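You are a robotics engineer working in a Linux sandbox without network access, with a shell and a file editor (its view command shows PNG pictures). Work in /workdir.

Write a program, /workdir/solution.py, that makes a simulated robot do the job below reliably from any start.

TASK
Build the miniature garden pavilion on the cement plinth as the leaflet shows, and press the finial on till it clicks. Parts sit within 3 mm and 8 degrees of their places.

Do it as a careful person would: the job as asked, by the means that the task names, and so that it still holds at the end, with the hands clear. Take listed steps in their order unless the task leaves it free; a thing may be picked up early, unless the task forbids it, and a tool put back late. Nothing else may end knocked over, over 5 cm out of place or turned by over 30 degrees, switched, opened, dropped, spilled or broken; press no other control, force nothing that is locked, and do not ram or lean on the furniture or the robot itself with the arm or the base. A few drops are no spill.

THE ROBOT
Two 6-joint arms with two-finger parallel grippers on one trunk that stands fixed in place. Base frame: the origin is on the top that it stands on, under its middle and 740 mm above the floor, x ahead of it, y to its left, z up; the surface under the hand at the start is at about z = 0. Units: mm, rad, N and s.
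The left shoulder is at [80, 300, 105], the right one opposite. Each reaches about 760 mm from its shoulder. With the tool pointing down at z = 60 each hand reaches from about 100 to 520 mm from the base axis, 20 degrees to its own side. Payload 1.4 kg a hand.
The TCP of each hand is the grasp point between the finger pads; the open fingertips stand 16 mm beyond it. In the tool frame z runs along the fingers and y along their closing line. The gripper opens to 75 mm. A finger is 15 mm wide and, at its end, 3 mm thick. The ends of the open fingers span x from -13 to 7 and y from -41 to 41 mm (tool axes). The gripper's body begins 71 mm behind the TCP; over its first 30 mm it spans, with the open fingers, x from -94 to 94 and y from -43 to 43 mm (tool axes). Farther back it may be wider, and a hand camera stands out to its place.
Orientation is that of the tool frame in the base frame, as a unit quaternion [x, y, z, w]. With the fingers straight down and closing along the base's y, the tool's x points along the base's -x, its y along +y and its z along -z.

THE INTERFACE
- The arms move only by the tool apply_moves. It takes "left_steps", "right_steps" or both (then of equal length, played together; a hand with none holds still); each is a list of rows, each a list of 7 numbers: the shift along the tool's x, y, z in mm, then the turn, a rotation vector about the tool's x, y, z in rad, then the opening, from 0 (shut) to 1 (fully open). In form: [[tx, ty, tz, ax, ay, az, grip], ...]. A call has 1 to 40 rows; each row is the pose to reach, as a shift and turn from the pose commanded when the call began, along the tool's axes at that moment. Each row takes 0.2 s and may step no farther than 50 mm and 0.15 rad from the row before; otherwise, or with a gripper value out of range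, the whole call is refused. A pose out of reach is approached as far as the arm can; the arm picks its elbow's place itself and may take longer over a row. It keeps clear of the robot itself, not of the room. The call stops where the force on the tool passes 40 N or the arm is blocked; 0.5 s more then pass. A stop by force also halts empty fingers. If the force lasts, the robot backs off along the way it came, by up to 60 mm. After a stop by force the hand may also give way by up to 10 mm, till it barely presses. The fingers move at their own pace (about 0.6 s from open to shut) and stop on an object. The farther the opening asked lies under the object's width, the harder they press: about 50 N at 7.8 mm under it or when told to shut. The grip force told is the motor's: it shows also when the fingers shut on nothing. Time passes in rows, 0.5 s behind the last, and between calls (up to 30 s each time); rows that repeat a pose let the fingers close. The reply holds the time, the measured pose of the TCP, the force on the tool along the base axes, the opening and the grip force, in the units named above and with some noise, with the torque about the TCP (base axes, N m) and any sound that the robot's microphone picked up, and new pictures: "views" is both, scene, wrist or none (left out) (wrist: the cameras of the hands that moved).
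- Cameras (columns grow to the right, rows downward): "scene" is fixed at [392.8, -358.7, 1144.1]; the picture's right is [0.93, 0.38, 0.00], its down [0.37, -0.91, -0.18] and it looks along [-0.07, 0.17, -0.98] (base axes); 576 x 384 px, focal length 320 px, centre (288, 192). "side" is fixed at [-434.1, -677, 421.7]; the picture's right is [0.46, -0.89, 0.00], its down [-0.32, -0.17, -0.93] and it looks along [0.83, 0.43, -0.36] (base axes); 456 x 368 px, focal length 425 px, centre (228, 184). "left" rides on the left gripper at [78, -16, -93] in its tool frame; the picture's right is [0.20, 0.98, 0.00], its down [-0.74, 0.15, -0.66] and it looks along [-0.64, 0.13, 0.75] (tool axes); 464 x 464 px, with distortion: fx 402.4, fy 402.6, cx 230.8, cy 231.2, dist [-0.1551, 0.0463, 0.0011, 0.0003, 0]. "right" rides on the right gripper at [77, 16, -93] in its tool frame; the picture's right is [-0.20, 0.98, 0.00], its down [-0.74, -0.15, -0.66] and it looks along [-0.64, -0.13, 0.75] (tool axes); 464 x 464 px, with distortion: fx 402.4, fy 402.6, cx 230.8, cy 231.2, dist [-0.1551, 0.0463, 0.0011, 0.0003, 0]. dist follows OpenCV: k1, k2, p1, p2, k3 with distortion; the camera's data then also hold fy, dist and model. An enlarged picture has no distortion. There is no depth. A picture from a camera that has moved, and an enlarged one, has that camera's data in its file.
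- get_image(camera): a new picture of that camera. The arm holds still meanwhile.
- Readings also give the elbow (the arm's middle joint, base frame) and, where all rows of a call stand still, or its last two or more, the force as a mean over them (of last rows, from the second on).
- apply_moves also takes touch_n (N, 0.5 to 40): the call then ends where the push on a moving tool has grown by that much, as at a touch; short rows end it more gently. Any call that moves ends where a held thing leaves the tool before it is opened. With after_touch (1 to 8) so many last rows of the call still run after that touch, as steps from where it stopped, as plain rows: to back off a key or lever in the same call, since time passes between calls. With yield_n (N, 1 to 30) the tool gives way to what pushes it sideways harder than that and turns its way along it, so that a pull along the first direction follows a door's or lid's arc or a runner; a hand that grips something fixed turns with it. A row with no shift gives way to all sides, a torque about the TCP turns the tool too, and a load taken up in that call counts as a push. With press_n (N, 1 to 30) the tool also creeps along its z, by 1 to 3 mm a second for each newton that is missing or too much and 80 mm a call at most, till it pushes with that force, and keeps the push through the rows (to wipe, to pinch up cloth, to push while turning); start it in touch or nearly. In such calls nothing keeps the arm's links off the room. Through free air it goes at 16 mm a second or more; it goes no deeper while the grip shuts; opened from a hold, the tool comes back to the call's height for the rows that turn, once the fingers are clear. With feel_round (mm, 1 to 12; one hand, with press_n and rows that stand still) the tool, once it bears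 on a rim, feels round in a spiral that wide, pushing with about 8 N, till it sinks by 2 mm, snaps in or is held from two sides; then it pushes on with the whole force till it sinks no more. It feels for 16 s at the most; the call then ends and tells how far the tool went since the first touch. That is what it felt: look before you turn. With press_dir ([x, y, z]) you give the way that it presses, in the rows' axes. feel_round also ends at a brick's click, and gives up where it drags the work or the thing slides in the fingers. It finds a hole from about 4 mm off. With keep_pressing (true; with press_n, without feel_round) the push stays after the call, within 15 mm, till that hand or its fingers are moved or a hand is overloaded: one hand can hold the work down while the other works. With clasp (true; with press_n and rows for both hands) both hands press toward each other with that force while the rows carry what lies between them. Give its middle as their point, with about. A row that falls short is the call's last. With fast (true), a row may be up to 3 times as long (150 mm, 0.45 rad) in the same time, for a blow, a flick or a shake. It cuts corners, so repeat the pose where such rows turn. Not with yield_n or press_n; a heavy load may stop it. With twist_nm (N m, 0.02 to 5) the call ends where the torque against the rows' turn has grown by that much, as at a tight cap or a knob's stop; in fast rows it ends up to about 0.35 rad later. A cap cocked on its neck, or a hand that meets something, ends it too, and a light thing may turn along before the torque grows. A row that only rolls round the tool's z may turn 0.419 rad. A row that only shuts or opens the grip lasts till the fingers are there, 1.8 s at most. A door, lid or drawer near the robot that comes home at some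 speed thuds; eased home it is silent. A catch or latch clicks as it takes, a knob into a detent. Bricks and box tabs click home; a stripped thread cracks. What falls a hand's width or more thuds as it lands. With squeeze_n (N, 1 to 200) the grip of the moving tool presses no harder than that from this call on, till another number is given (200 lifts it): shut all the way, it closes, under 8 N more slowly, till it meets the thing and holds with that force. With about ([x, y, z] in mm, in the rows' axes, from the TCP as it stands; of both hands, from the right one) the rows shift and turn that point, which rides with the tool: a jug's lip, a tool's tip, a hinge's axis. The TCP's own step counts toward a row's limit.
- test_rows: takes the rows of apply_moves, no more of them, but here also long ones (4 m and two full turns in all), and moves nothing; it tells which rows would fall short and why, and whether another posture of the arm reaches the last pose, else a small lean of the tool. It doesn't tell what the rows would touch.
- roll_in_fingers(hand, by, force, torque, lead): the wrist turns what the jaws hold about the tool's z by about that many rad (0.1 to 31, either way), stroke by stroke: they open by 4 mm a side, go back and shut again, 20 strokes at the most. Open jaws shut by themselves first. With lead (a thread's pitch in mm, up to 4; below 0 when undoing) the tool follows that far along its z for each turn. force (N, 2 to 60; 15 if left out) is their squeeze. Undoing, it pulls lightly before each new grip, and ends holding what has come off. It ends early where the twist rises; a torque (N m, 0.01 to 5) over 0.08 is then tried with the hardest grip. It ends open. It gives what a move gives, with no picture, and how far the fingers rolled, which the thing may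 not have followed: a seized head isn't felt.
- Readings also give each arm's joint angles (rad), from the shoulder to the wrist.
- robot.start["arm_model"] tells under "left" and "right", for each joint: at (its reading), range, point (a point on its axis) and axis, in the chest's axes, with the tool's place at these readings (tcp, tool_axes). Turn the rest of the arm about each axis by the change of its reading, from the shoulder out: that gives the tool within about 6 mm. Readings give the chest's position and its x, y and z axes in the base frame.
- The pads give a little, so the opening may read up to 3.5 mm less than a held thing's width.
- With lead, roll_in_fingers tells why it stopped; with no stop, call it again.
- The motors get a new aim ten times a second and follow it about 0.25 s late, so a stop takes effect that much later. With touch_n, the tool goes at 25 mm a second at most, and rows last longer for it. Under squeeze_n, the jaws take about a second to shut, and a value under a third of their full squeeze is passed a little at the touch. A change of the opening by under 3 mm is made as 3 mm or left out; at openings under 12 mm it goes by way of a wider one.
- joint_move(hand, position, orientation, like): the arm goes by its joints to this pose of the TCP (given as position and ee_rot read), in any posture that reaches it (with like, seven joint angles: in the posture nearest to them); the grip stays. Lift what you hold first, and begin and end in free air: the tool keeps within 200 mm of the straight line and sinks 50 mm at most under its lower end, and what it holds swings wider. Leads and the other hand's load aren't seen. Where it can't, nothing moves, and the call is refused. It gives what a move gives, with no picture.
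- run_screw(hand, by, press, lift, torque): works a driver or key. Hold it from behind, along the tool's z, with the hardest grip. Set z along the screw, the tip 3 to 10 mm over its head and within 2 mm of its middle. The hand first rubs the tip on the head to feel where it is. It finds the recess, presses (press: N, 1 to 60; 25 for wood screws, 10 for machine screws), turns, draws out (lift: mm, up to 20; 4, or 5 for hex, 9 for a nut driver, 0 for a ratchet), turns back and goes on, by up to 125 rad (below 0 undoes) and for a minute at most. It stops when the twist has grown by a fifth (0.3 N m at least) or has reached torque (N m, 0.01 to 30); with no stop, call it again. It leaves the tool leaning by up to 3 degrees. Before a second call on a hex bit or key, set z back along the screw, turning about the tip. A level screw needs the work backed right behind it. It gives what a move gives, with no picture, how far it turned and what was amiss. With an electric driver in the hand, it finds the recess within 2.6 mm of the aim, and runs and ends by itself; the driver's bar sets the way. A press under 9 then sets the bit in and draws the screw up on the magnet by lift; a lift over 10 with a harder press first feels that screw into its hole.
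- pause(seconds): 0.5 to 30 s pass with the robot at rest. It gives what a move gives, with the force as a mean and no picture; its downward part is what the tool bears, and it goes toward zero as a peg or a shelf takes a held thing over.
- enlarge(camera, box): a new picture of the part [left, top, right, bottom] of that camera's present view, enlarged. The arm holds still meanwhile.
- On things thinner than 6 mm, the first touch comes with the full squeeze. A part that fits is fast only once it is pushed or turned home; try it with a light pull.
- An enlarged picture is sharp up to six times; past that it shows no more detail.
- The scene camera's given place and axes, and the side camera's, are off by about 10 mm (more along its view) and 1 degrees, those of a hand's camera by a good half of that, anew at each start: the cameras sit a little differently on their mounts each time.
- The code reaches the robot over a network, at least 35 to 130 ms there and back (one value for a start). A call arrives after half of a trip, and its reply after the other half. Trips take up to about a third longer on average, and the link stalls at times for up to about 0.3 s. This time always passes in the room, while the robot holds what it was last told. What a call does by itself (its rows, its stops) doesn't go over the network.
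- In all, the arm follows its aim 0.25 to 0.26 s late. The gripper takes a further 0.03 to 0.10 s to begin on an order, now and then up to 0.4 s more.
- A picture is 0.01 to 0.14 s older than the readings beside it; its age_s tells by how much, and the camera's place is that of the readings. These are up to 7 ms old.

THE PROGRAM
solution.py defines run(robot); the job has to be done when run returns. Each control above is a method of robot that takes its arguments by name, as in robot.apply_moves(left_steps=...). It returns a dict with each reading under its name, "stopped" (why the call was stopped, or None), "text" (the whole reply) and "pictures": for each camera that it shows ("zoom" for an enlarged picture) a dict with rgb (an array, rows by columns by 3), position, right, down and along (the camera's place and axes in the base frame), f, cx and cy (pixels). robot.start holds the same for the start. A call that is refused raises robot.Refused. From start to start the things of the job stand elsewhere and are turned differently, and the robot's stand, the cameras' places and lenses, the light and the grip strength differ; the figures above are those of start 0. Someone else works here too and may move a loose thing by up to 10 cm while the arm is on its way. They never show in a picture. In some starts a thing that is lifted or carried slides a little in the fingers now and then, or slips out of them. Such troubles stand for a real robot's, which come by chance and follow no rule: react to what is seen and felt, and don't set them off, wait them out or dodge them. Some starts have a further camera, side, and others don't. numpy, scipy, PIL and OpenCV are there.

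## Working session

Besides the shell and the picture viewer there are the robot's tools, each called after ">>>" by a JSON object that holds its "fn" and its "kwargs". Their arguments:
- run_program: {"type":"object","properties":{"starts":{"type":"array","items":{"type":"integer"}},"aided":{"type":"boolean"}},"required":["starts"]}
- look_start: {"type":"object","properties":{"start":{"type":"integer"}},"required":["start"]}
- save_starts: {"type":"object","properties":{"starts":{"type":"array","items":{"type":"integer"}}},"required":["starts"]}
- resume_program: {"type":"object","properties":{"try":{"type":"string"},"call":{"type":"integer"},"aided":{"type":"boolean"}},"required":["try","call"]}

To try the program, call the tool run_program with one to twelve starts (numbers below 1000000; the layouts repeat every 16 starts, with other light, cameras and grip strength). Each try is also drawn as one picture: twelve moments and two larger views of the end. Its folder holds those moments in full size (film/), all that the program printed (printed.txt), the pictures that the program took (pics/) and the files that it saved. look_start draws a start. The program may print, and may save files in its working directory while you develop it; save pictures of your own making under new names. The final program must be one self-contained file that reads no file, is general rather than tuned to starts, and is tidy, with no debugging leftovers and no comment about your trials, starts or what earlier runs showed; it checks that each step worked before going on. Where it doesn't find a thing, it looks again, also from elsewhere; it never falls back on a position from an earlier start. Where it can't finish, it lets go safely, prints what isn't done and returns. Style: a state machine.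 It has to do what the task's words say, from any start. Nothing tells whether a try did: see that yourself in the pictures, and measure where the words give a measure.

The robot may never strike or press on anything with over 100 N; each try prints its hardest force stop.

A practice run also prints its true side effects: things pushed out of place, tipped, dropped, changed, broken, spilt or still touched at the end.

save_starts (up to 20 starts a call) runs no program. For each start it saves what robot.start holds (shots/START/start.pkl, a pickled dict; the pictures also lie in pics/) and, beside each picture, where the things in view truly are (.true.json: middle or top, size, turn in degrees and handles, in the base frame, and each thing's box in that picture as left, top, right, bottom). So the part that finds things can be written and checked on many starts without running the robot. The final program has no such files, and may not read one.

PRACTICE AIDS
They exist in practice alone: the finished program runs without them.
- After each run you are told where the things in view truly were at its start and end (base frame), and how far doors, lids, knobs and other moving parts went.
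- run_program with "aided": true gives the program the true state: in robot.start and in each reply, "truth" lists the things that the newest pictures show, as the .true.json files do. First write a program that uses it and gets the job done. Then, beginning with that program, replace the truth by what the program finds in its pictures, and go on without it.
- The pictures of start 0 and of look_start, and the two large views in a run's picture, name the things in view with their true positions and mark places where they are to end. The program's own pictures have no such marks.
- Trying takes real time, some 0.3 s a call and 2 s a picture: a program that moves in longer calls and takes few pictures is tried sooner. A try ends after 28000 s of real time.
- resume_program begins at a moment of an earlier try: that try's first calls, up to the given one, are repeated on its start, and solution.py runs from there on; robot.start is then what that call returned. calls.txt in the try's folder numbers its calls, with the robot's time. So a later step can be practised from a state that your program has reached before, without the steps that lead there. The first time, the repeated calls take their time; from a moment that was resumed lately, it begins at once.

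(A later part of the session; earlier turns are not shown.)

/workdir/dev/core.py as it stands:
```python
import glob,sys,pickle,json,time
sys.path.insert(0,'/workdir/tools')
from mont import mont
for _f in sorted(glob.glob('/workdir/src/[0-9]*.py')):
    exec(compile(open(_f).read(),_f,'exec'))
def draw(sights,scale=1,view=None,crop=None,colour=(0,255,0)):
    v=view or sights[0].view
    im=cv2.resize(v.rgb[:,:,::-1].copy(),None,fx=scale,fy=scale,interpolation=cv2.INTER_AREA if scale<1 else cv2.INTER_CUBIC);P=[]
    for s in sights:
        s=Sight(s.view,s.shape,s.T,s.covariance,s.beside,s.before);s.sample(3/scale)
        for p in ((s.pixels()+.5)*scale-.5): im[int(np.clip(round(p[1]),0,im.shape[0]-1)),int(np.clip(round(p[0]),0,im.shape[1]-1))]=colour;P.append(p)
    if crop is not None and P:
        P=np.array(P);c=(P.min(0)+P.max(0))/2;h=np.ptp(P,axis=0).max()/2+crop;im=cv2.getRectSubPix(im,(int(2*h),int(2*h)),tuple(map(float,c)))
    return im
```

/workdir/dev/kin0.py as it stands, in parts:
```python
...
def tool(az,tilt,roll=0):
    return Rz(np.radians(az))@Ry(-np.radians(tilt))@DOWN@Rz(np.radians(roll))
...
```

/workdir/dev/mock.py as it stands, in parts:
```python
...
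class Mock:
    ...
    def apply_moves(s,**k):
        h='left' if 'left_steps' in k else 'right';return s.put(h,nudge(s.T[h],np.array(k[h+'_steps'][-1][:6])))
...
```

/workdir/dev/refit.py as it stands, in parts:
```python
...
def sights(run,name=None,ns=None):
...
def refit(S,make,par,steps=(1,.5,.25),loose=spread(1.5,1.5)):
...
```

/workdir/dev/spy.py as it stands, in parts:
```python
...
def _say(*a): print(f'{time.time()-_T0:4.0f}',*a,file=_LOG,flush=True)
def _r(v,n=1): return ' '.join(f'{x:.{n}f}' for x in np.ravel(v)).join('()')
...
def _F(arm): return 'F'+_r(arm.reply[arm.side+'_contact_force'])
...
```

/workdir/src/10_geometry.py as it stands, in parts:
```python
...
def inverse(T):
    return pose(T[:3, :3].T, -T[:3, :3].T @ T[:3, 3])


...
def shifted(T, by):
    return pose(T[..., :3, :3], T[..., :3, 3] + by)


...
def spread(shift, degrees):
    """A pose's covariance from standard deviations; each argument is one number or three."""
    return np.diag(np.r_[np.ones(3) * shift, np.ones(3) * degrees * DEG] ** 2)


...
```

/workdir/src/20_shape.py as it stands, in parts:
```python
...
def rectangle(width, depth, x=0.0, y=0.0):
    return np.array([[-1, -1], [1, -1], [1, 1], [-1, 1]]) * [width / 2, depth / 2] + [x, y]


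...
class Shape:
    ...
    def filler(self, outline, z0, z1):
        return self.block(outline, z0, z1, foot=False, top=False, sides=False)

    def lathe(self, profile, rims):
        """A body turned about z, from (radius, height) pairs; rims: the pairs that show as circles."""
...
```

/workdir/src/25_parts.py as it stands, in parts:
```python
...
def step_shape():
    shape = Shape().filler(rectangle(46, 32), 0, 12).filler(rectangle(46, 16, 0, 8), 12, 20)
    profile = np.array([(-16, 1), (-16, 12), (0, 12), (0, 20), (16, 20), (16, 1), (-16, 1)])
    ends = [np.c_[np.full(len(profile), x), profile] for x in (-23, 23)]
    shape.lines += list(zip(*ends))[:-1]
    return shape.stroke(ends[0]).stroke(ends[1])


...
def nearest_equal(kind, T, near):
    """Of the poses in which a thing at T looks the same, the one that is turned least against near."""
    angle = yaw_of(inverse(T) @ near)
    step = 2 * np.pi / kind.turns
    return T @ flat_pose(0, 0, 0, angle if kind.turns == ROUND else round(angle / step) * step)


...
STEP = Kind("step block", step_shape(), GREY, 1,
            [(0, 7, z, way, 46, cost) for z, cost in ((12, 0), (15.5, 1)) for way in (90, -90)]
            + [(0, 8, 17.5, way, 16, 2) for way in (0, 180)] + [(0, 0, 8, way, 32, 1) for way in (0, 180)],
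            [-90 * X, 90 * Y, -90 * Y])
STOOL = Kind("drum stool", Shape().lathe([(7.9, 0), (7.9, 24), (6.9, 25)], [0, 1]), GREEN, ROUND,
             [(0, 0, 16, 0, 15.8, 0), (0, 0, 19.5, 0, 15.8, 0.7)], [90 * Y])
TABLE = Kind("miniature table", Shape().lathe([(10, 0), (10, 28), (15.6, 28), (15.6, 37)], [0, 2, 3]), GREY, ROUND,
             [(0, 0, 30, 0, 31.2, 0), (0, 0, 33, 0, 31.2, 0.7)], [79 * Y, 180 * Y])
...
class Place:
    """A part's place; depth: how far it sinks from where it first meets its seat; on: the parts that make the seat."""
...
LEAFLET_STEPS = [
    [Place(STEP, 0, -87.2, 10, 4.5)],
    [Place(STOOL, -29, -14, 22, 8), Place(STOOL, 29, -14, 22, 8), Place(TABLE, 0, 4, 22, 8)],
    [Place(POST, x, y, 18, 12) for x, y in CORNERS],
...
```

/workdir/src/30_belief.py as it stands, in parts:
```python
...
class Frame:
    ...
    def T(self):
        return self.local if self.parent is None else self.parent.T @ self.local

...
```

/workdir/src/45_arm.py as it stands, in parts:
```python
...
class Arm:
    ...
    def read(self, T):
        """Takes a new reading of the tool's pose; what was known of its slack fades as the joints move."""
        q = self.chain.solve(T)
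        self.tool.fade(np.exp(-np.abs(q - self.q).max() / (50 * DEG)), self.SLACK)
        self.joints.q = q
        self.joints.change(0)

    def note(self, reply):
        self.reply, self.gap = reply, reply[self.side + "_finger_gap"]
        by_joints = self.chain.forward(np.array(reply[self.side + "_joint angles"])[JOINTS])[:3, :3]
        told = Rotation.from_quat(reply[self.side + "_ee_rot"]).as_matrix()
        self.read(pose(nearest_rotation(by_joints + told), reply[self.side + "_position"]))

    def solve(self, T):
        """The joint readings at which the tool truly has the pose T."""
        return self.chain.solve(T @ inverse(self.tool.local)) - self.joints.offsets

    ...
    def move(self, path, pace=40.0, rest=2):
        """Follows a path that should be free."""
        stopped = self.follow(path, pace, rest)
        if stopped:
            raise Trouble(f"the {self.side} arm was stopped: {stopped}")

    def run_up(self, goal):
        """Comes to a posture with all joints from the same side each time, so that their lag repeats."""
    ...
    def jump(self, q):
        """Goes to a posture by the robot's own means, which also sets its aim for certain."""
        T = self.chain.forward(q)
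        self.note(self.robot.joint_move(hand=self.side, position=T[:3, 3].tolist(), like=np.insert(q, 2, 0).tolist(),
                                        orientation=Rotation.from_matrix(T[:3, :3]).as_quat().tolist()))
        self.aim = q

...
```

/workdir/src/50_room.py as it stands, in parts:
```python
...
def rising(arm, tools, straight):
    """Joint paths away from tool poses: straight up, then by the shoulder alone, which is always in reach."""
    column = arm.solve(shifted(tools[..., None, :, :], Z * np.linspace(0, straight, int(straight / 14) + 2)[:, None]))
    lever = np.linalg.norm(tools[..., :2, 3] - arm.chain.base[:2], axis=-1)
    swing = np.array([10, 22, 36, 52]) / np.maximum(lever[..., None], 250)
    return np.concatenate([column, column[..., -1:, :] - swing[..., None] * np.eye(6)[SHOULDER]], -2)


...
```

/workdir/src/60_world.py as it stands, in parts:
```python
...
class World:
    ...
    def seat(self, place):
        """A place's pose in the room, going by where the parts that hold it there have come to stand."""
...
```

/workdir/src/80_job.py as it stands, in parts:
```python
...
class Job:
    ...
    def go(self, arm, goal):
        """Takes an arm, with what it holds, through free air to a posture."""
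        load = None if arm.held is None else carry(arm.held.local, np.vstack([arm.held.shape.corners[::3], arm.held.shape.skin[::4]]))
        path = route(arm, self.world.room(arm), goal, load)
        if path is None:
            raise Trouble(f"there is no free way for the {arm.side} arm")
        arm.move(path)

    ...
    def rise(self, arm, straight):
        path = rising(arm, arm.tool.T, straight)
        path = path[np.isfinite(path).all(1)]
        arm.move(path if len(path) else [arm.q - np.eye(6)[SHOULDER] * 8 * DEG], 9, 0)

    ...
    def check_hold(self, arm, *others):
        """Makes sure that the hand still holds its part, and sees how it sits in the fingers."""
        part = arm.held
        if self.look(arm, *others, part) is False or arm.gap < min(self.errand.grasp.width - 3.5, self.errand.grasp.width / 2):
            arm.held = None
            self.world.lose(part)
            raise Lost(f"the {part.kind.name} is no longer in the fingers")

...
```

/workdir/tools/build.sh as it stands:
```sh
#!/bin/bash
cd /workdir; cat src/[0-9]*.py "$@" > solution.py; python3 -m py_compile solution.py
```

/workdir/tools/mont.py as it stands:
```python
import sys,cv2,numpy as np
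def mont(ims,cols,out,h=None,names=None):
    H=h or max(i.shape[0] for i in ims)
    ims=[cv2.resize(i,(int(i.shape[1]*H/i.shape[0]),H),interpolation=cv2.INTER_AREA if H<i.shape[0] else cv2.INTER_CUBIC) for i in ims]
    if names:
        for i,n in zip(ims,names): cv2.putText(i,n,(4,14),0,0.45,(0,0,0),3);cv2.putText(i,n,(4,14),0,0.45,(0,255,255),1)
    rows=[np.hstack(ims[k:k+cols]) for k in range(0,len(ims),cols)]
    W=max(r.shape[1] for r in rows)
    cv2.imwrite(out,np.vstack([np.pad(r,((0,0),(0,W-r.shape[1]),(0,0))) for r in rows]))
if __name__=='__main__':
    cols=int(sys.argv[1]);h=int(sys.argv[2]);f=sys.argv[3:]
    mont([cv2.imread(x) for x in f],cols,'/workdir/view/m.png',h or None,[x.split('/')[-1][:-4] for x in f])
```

View /workdir/view/m.png

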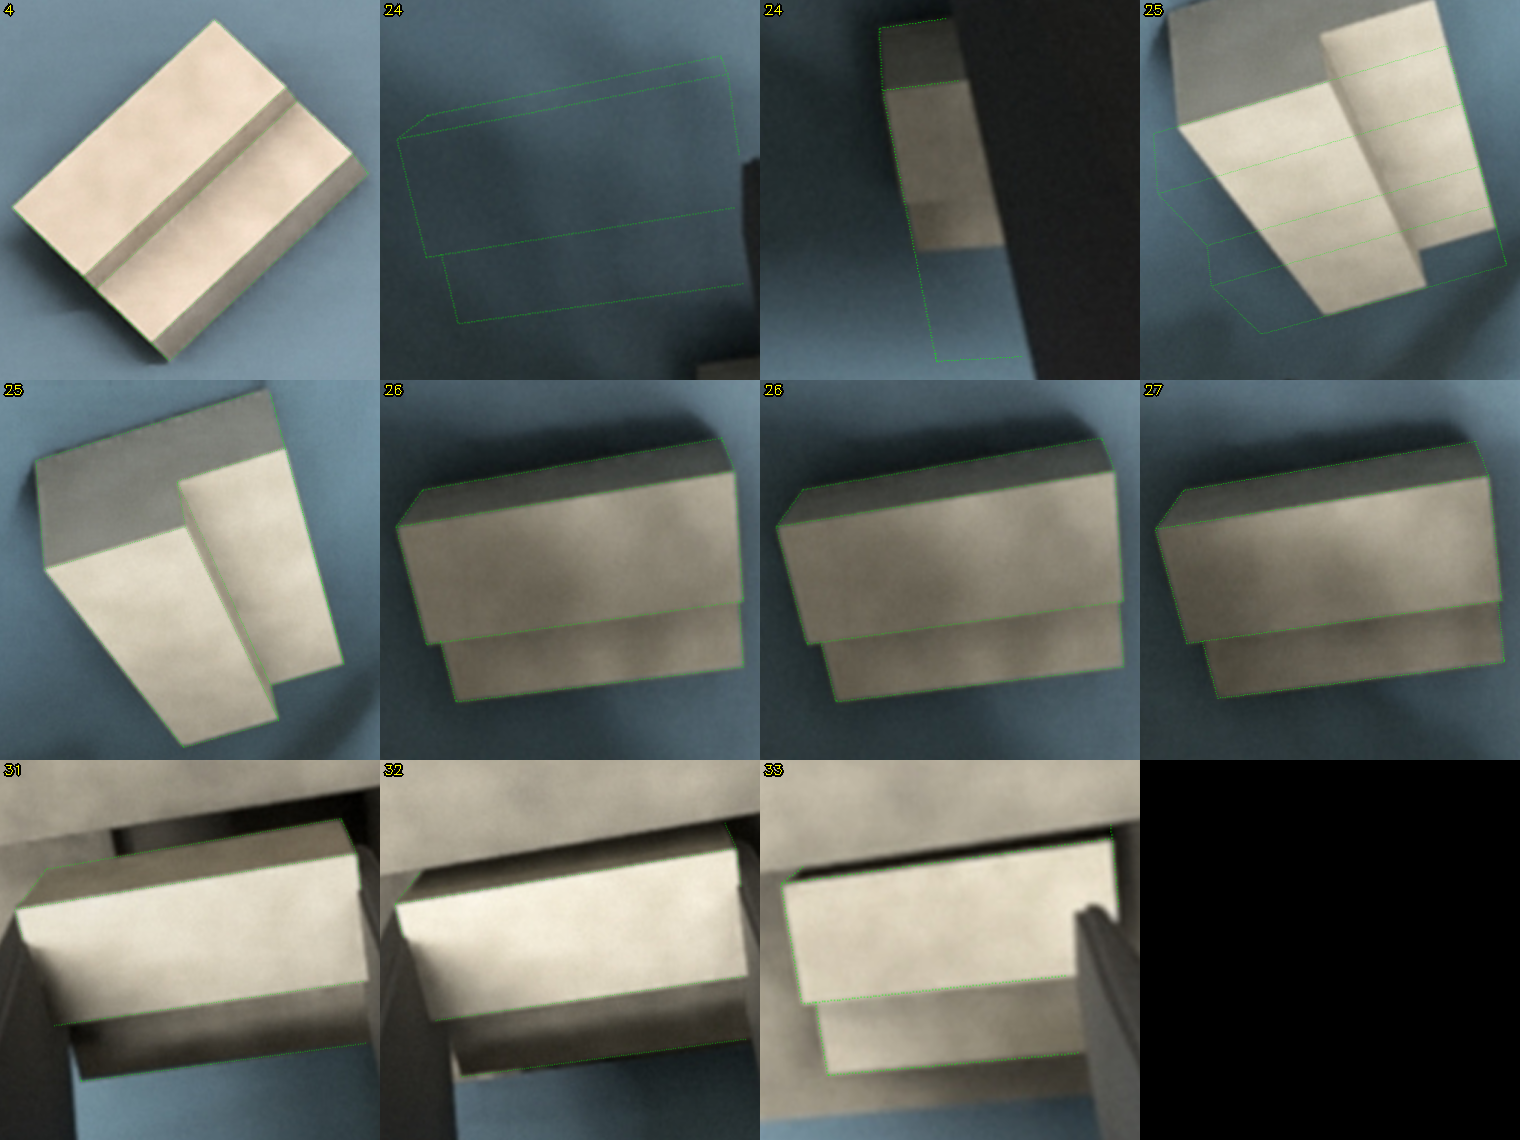

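```bash
cd /workdir && python3 - <<'E'
p='src/25_parts.py';s=open(p).read()
s=s.replace("filler(rectangle(46, 16, 0, 8), 12, 20)","filler(rectangle(46, 18, 0, 7), 12, 20)")
s=s.replace("(-16, 12), (0, 12), (0, 20), (16, 20)","(-16, 12), (-2, 12), (-2, 20), (16, 20)")
s=s.replace("[(0, 8, 17.5, way, 16, 2)","[(0, 7, 17.5, way, 18, 2)")
s=s.replace("Place(STEP, 0, -87.2, 10, 4.5)","Place(STEP, 0, -87.2, 7, 7.5)")
s=s.replace("Place(STOOL, -29, -14, 22, 8), Place(STOOL, 29, -14, 22, 8), Place(TABLE, 0, 4, 22, 8)","Place(STOOL, -29, -14, 18, 12), Place(STOOL, 29, -14, 18, 12), Place(TABLE, 0, 4, 18, 12)")
open(p,'w').write(s)
E
ls runs/019_start29/ck*; sed -n 99,103p runs/019_start29/calls.txt
cat > dev/p20.py <<'E'
def _probe(s):
    errand, world = s.errand, s.world
    arm, part, place = errand.arm, errand.part, errand.place
    planned = errand.put @ inverse(errand.grasp.T)
    rim=lambda: shifted(nearest_equal(part.kind, world.seat(place), planned), Z * place.depth)
    way=rising(arm, rim() @ inverse(part.local), 5)
    s.go(arm, way[-1]);s.check_hold(arm,world.plinth);arm.move(way[:-4:-1],10)
    for off,f in ((3,0,3),6),((0,3,3),8),((-3,0,3),4),((0,0,3),6):
        for k in range(2):
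            arm.run_up(arm.solve(shifted(rim(),np.array(off))@inverse(part.local)));s.check_hold(arm,world.plinth)
        _say('before',_r(part.T[:3,3]-rim()[:3,3]),_F(arm))
        t0=arm.reply['t']
        r=s.robot.apply_moves(right_steps=[[0,0,0,0,0,0,0]]*5,press_n=f,feel_round=4,press_dir=(-arm.tool.T[2,:3]).tolist());arm.note(r);_say(r['text'][:420],r['t']-t0)
        _say('read',_r(part.T[:3,3]-rim()[:3,3]),_F(arm))
        s.check_hold(arm,world.plinth)
        _say('after',_r(part.T[:3,3]-rim()[:3,3]),_F(arm))
        arm.aim=arm.q
        s.rise(arm,14)
        arm.jump(arm.q)
        arm.move(way[:-4:-1],10)
E
echo /workdir/runs/019_start29/ck0101_put.pkl > resume.txt; tools/build.sh dev/spy.py dev/p20.py
```

```text
runs/019_start29/ck0000_fold_arms.pkl
runs/019_start29/ck0005_survey.pkl
runs/019_start29/ck0030_calibrate.pkl
runs/019_start29/ck0030_choose.pkl
runs/019_start29/ck0047_choose.pkl
runs/019_start29/ck0047_pick.pkl
runs/019_start29/ck0050_choose.pkl
runs/019_start29/ck0050_pick.pkl
runs/019_start29/ck0054_choose.pkl
runs/019_start29/ck0054_pick.pkl
runs/019_start29/ck0066_put.pkl
runs/019_start29/ck0082_check.pkl
runs/019_start29/ck0083_choose.pkl
runs/019_start29/ck0083_pick.pkl
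runs/019_start29/ck0101_put.pkl
runs/019_start29/ck0137_check.pkl
runs/019_start29/ck0138_finish.pkl
runs/019_start29/ck0138_recover.pkl
99 183.5 s apply_moves
100 185.5 s apply_moves
101 185.6 s enlarge
102 189.3 s apply_moves
103 189.4 s enlarge
```

>>> {"fn": "resume_program", "kwargs": {"try": "019_start29", "call": 101}}

```text
start 29: the program ran to its end; ended at 299 s after 47 calls; force stops 0; side effects: hut stool is still touched; picture: runs/020_start29/film.png
truly, at the start (base frame, mm): cement plinth middle [353.0, -99.0, 15.0], turned -101.0 degrees; step block middle [202.0, -372.0, 10.0], turned 133.0 degrees; miniature table middle [200.0, -219.0, 19.0], turned 52.0 degrees; drum stool middle [537.0, -457.0, 13.0], turned -172.0 degrees; drum stool middle [188.0, -454.0, 13.0], turned -177.0 degrees; grooved post middle [174.0, 230.0, 56.0], turned -76.0 degrees; grooved post middle [188.0, 171.0, 56.0], turned -76.0 degrees; grooved post middle [202.0, 113.0, 56.0], turned -76.0 degrees; grooved post middle [216.0, 55.0, 56.0], turned -76.0 degrees; low railing middle [231.0, 207.0, 22.0], turned -76.0 degrees; low railing middle [257.0, 101.0, 22.0], turned -76.0 degrees; lattice screen middle [284.0, 164.0, 41.0], turned -76.0 degrees; beam frame middle [443.0, 134.0, 6.0], turned -59.0 degrees; large roof middle [414.0, -315.0, 32.0], turned -88.0 degrees; small roof middle [295.0, -464.0, 25.0], turned -80.0 degrees; finial middle [541.0, -253.0, 7.0], turned -136.0 degrees
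truly, at the end (base frame, mm): cement plinth middle [353.0, -99.0, 15.0], turned -101.0 degrees; step block middle [283.0, -85.0, 17.0], turned -101.0 degrees; miniature table middle [200.0, -219.0, 19.0], turned 52.0 degrees; drum stool middle [360.0, -71.0, 67.0], turned -119.0 degrees; drum stool middle [188.0, -454.0, 13.0], turned -177.0 degrees; grooved post middle [174.0, 230.0, 56.0], turned -76.0 degrees; grooved post middle [188.0, 171.0, 56.0], turned -76.0 degrees; grooved post middle [202.0, 113.0, 56.0], turned -76.0 degrees; grooved post middle [216.0, 55.0, 56.0], turned -76.0 degrees; low railing middle [231.0, 207.0, 22.0], turned -76.0 degrees; low railing middle [257.0, 101.0, 22.0], turned -76.0 degrees; lattice screen middle [284.0, 164.0, 41.0], turned -76.0 degrees; beam frame middle [443.0, 134.0, 6.0], turned -59.0 degrees; large roof middle [414.0, -315.0, 32.0], turned -88.0 degrees; small roof middle [295.0, -464.0, 25.0], turned -80.0 degrees; finial middle [541.0, -253.0, 7.0], turned -136.0 degrees
```

```bash
cd /workdir; cat runs/020_start29/dev.txt | cut -c1-700
```

```text
  60     v39 plinth m0.86 n283 s15 (-2.2 -1.6 1.6 -0.1 0.3 -0.0)
  60     v39 drum stool m0.88 n28 s0 (0.2 -0.0 -0.1 0.0 0.1 0.0)
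  63      runup (-0.20 -0.15 0.07 -0.13 -0.02 -0.16) (1.0 -0.9 0.6)
  64     v40 plinth m0.83 n324 s18 (-0.4 -1.6 -0.3 -0.1 -0.1 0.2)
  64     v40 drum stool m0.74 n28 s1 (-1.3 0.2 -0.1 0.5 6.5 0.1)
  66      runup (-0.17 0.18 -0.15 0.22 0.14 0.37) (0.6 -1.1 -0.5)
  67     v41 plinth m0.87 n335 s2 (-0.5 -0.2 0.0 -0.0 -0.0 -0.0)
  67     v41 drum stool m0.71 n26 s0 (0.2 -0.0 -0.3 0.2 0.7 0.1)
  67 before (3.1 -1.3 2.0) F(1.1 -0.7 2.2)
  73   !! apply_moves stopped in row 5 (right hand): it sank and bears again, or is held from two sides; the commanded pose is now the measured one {'the right tool went since the first touch': [-1.7, 0.8, -7.3]}
  73 t: 210.1
left_position: [262.8, 298.6, 514.3]
left_ee_rot: [0.0, 0.277, -0.005, 0.961]
left_contact_force: [0.3, -0.4, -0.3]
left_mean force: [0.18, 0.05, 0.22]
left_ft_torque: [-0.02, -0.03, 0.02]
left_finger_gap: 75.0
left_grip_force: 0.0
left_joint angles: [0.003, -0.986, 0.0, 2.459, -0.911, 1.569, 0.005]
left_elbow: [-140.0, 301.1, 251.0]
right_position: [354.2, -67.7, 54.5]
right_ee_rot: [-0.276, 0.923, 0.108, 0 10.400000000000006
  73 read (3.7 0.3 -6.8) F(0.1 0.2 1.7)
  74     v42 plinth m0.78 n362 s18 (0.5 1.1 0.5 -0.0 0.1 -0.2)
  74 after (2.5 0.9 -7.6) F(0.1 0.2 1.7)
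  80      runup (-0.20 0.09 -0.23 0.16 -0.08 -0.03) (1.0 -0.5 0.5)
  81     v43 plinth m0.84 n339 s8 (-1.0 -1.4 0.3 -0.0 -0.0 0.0)
  81     v43 drum stool m0.77 n27 s0 (0.2 -0.1 -0.3 0.0 0.6 0.0)
  83      runup (-0.08 0.06 0.17 0.10 0.09 0.01) (-0.6 -1.5 -1.4)
  83     v44 plinth m0.87 n334 s1 (-0.3 0.1 0.1 0.0 -0.0 0.0)
  84     v44 drum stool m0.69 n28 s0 (0.3 -0.1 -0.2 0.1 0.3 -0.0)
  84 before (-0.9 1.4 0.9) F(0.0 -1.2 2.1)
  86   !! apply_moves stopped in row 5 (right hand): it sank and bears again, or is held from two sides; the commanded pose is now the measured one {'the right tool went since the first touch': [2.2, -0.9, -7.5]}
  86 t: 231.4
left_position: [262.8, 298.6, 514.3]
left_ee_rot: [0.0, 0.277, -0.005, 0.961]
left_contact_force: [-0.6, 0.1, 0.7]
left_mean force: [0.1, -0.06, -0.02]
left_ft_torque: [0.04, -0.02, -0.01]
left_finger_gap: 75.0
left_grip_force: 0.0
left_joint angles: [0.003, -0.986, 0.0, 2.459, -0.911, 1.569, 0.005]
left_elbow: [-140.0, 301.1, 251.0]
right_position: [353.1, -65.1, 53.9]
right_ee_rot: [-0.272, 0.927, 0.083, 0 5.200000000000017
  86 read (3.5 1.2 -7.7) F(0.8 -1.2 1.4)
  87     v45 plinth m0.84 n364 s6 (-0.0 0.2 0.5 -0.0 0.1 -0.1)
  87 after (3.0 1.3 -8.1) F(0.8 -1.2 1.4)
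  94      runup (-0.12 0.02 -0.00 0.11 -0.18 -0.13) (-0.2 -0.5 -0.2)
  94     v46 plinth m0.83 n330 s2 (-0.6 -0.5 0.2 -0.0 0.0 0.1)
  94     v46 drum stool m0.73 n27 s0 (0.1 -0.0 -0.1 -0.0 0.1 0.0)
  96      runup (-0.04 0.01 0.08 -0.02 0.03 0.26) (-0.2 -0.3 -0.5)
  97     v47 plinth m0.83 n329 s1 (-0.1 -0.3 0.1 0.0 0.0 0.0)
  97     v47 drum stool m0.70 n28 s0 (0.2 -0.0 -0.1 -0.0 0.2 -0.0)
  97 before (-3.1 -0.4 2.1) F(0.7 0.3 0.6)
 109   !! apply_moves None {'the right tool went since the first touch': [0.9, 0.2, 0.1]}
 109 t: 264.6
left_position: [262.8, 298.5, 514.3]
left_ee_rot: [0.0, 0.277, -0.005, 0.961]
left_contact_force: [-0.3, -0.7, 0.0]
left_mean force: [-0.02, 0.03, 0.05]
left_ft_torque: [0.0, -0.03, 0.0]
left_finger_gap: 75.0
left_grip_force: 0.1
left_joint angles: [0.003, -0.986, 0.0, 2.459, -0.911, 1.569, 0.005]
left_elbow: [-140.0, 301.1, 251.0]
right_position: [349.0, -68.5, 62.1]
right_ee_rot: [-0.274, 0.92, 0.1, 0.26]
 17.600000000000023
 109 read (0.2 -0.6 -0.1) F(1.5 2.2 4.5)
 109     v48 plinth m0.85 n343 s0 (1.6 1.2 0.1 -0.0 -0.0 -0.3)
 110     v48 drum stool m0.79 n14 s0 (0.1 -0.0 -0.1 0.1 0.2 -0.0)
 110 after (-0.9 1.0 -0.5) F(1.5 2.2 4.5)
 117      runup (-0.07 -0.09 0.00 -0.06 -0.15 0.13) (0.2 0.3 0.6)
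 118     v49 plinth m0.79 n337 s21 (-2.3 -1.9 0.5 -0.0 0.0 0.2)
 118     v49 drum stool m0.74 n26 s0 (0.1 -0.0 -0.1 0.1 0.2 -0.0)
 120      runup (0.08 -0.10 0.03 -0.04 0.22 -0.05) (0.2 -0.1 0.5)
 121     v50 plinth m0.84 n338 s2 (-0.3 -0.2 0.0 0.0 0.0 0.1)
 121     v50 drum stool m0.73 n27 s0 (0.1 -0.0 -0.1 0.0 0.2 0.0)
 121 before (0.1 -0.1 3.2) F(-0.1 -0.8 2.0)
 127   !! apply_moves stopped in row 5 (right hand): it sank and bears again, or is held from two sides; the commanded pose is now the measured one {'the right tool went since the first touch': [2.4, 2.1, -7.7]}
 127 t: 291.4
left_position: [262.8, 298.6, 514.3]
left_ee_rot: [0.0, 0.277, -0.005, 0.961]
left_contact_force: [-0.9, 0.4, 0.0]
left_mean force: [0.08, -0.02, 0.01]
left_ft_torque: [0.0, 0.0, -0.01]
left_finger_gap: 75.0
left_grip_force: 0.1
left_joint angles: [0.003, -0.986, 0.0, 2.459, -0.911, 1.569, 0.005]
left_elbow: [-140.0, 301.1, 251.0]
right_position: [351.6, -64.8, 54.4]
right_ee_rot: [-0.274, 0.92, 0.084, 0.266 10.199999999999989
 127 read (3.8 2.4 -7.8) F(-0.6 -0.4 2.2)
 127     v51 plinth m0.86 n368 s4 (-0.5 0.1 0.4 -0.0 0.1 -0.1)
 127 after (3.6 2.1 -8.4) F(-0.6 -0.4 2.2)
 131 END 148 calls 0 troubles
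```

```bash
cd /workdir && cat > tools/crop.py <<'E'
import sys,cv2
sys.path.insert(0,'/workdir/tools')
from mont import mont
cols=int(sys.argv[1]);x,y,r=map(int,sys.argv[2].split(','));f=sys.argv[3:]
mont([cv2.imread(p)[max(y-r,0):y+r,max(x-r,0):x+r] for p in f],cols,'/workdir/view/m.png',min(620,1500//cols),[p.split('/')[-1][:-4] for p in f])
E
python3 tools/crop.py 3 350,310,130 runs/019_start29/v03{6,7,8}.jpg runs/020_start29/v0{39,41,45,47,48,50}.jpg
```

```text
(no output)
```

View /workdir/view/m.png

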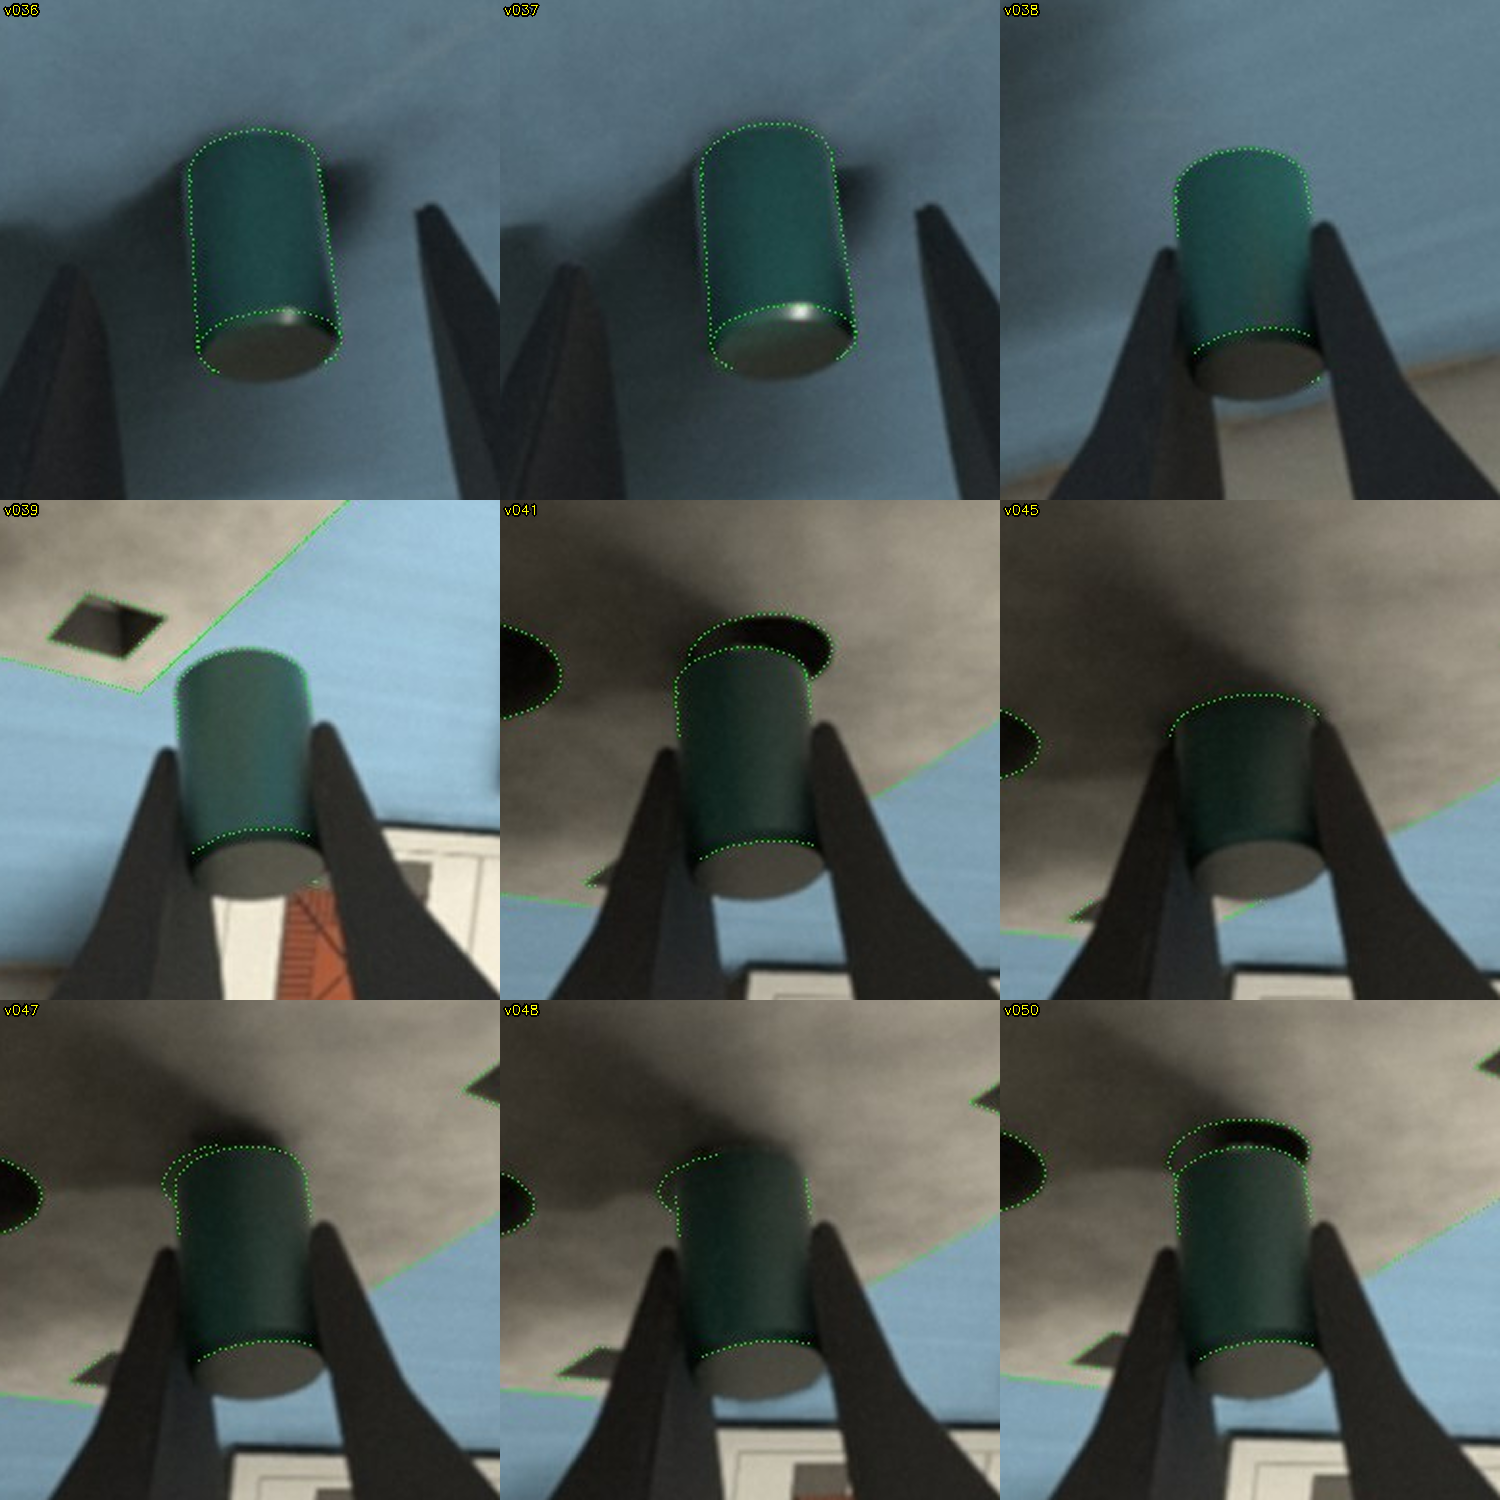

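```bash
cd /workdir/dev && cat > r_stool.py <<'E'
from refit import *
def stool(foot,shoulder,cap,r=7.95):
    return Shape().lathe([(r-foot,0),(r,foot),(r,shoulder),(cap,25)],[1,3])
S=sights('019_start29','drum stool');S=[s for s in S if s.d['n'] in(34,35,36,37,38,39,40,41,46)];print([s.d['n'] for s in S])
for r in 7.8,8:
  refit(S,lambda **k:stool(r=r,**k),dict(foot=1,shoulder=23.5,cap=7),(.5,.25),spread(1.5,.3))
mont([draw([s.new],6,crop=30) for s in S],4,'/workdir/view/m.png',380,[str(s.d['n']) for s in S])
E
python3 r_stool.py
```

```text
[34, 35, 36, 37, 38, 39, 40, 41, 46]
start 0.776
0.5 0.825 {'foot': 0.5, 'shoulder': 23.5, 'cap': 7}
0.25 0.825 {'foot': 0.5, 'shoulder': 23.5, 'cap': 7}
start 0.751
0.5 0.795 {'foot': 0.0, 'shoulder': 23.5, 'cap': 7}
0.25 0.811 {'foot': 0.0, 'shoulder': 23.5, 'cap': 7.25}
```

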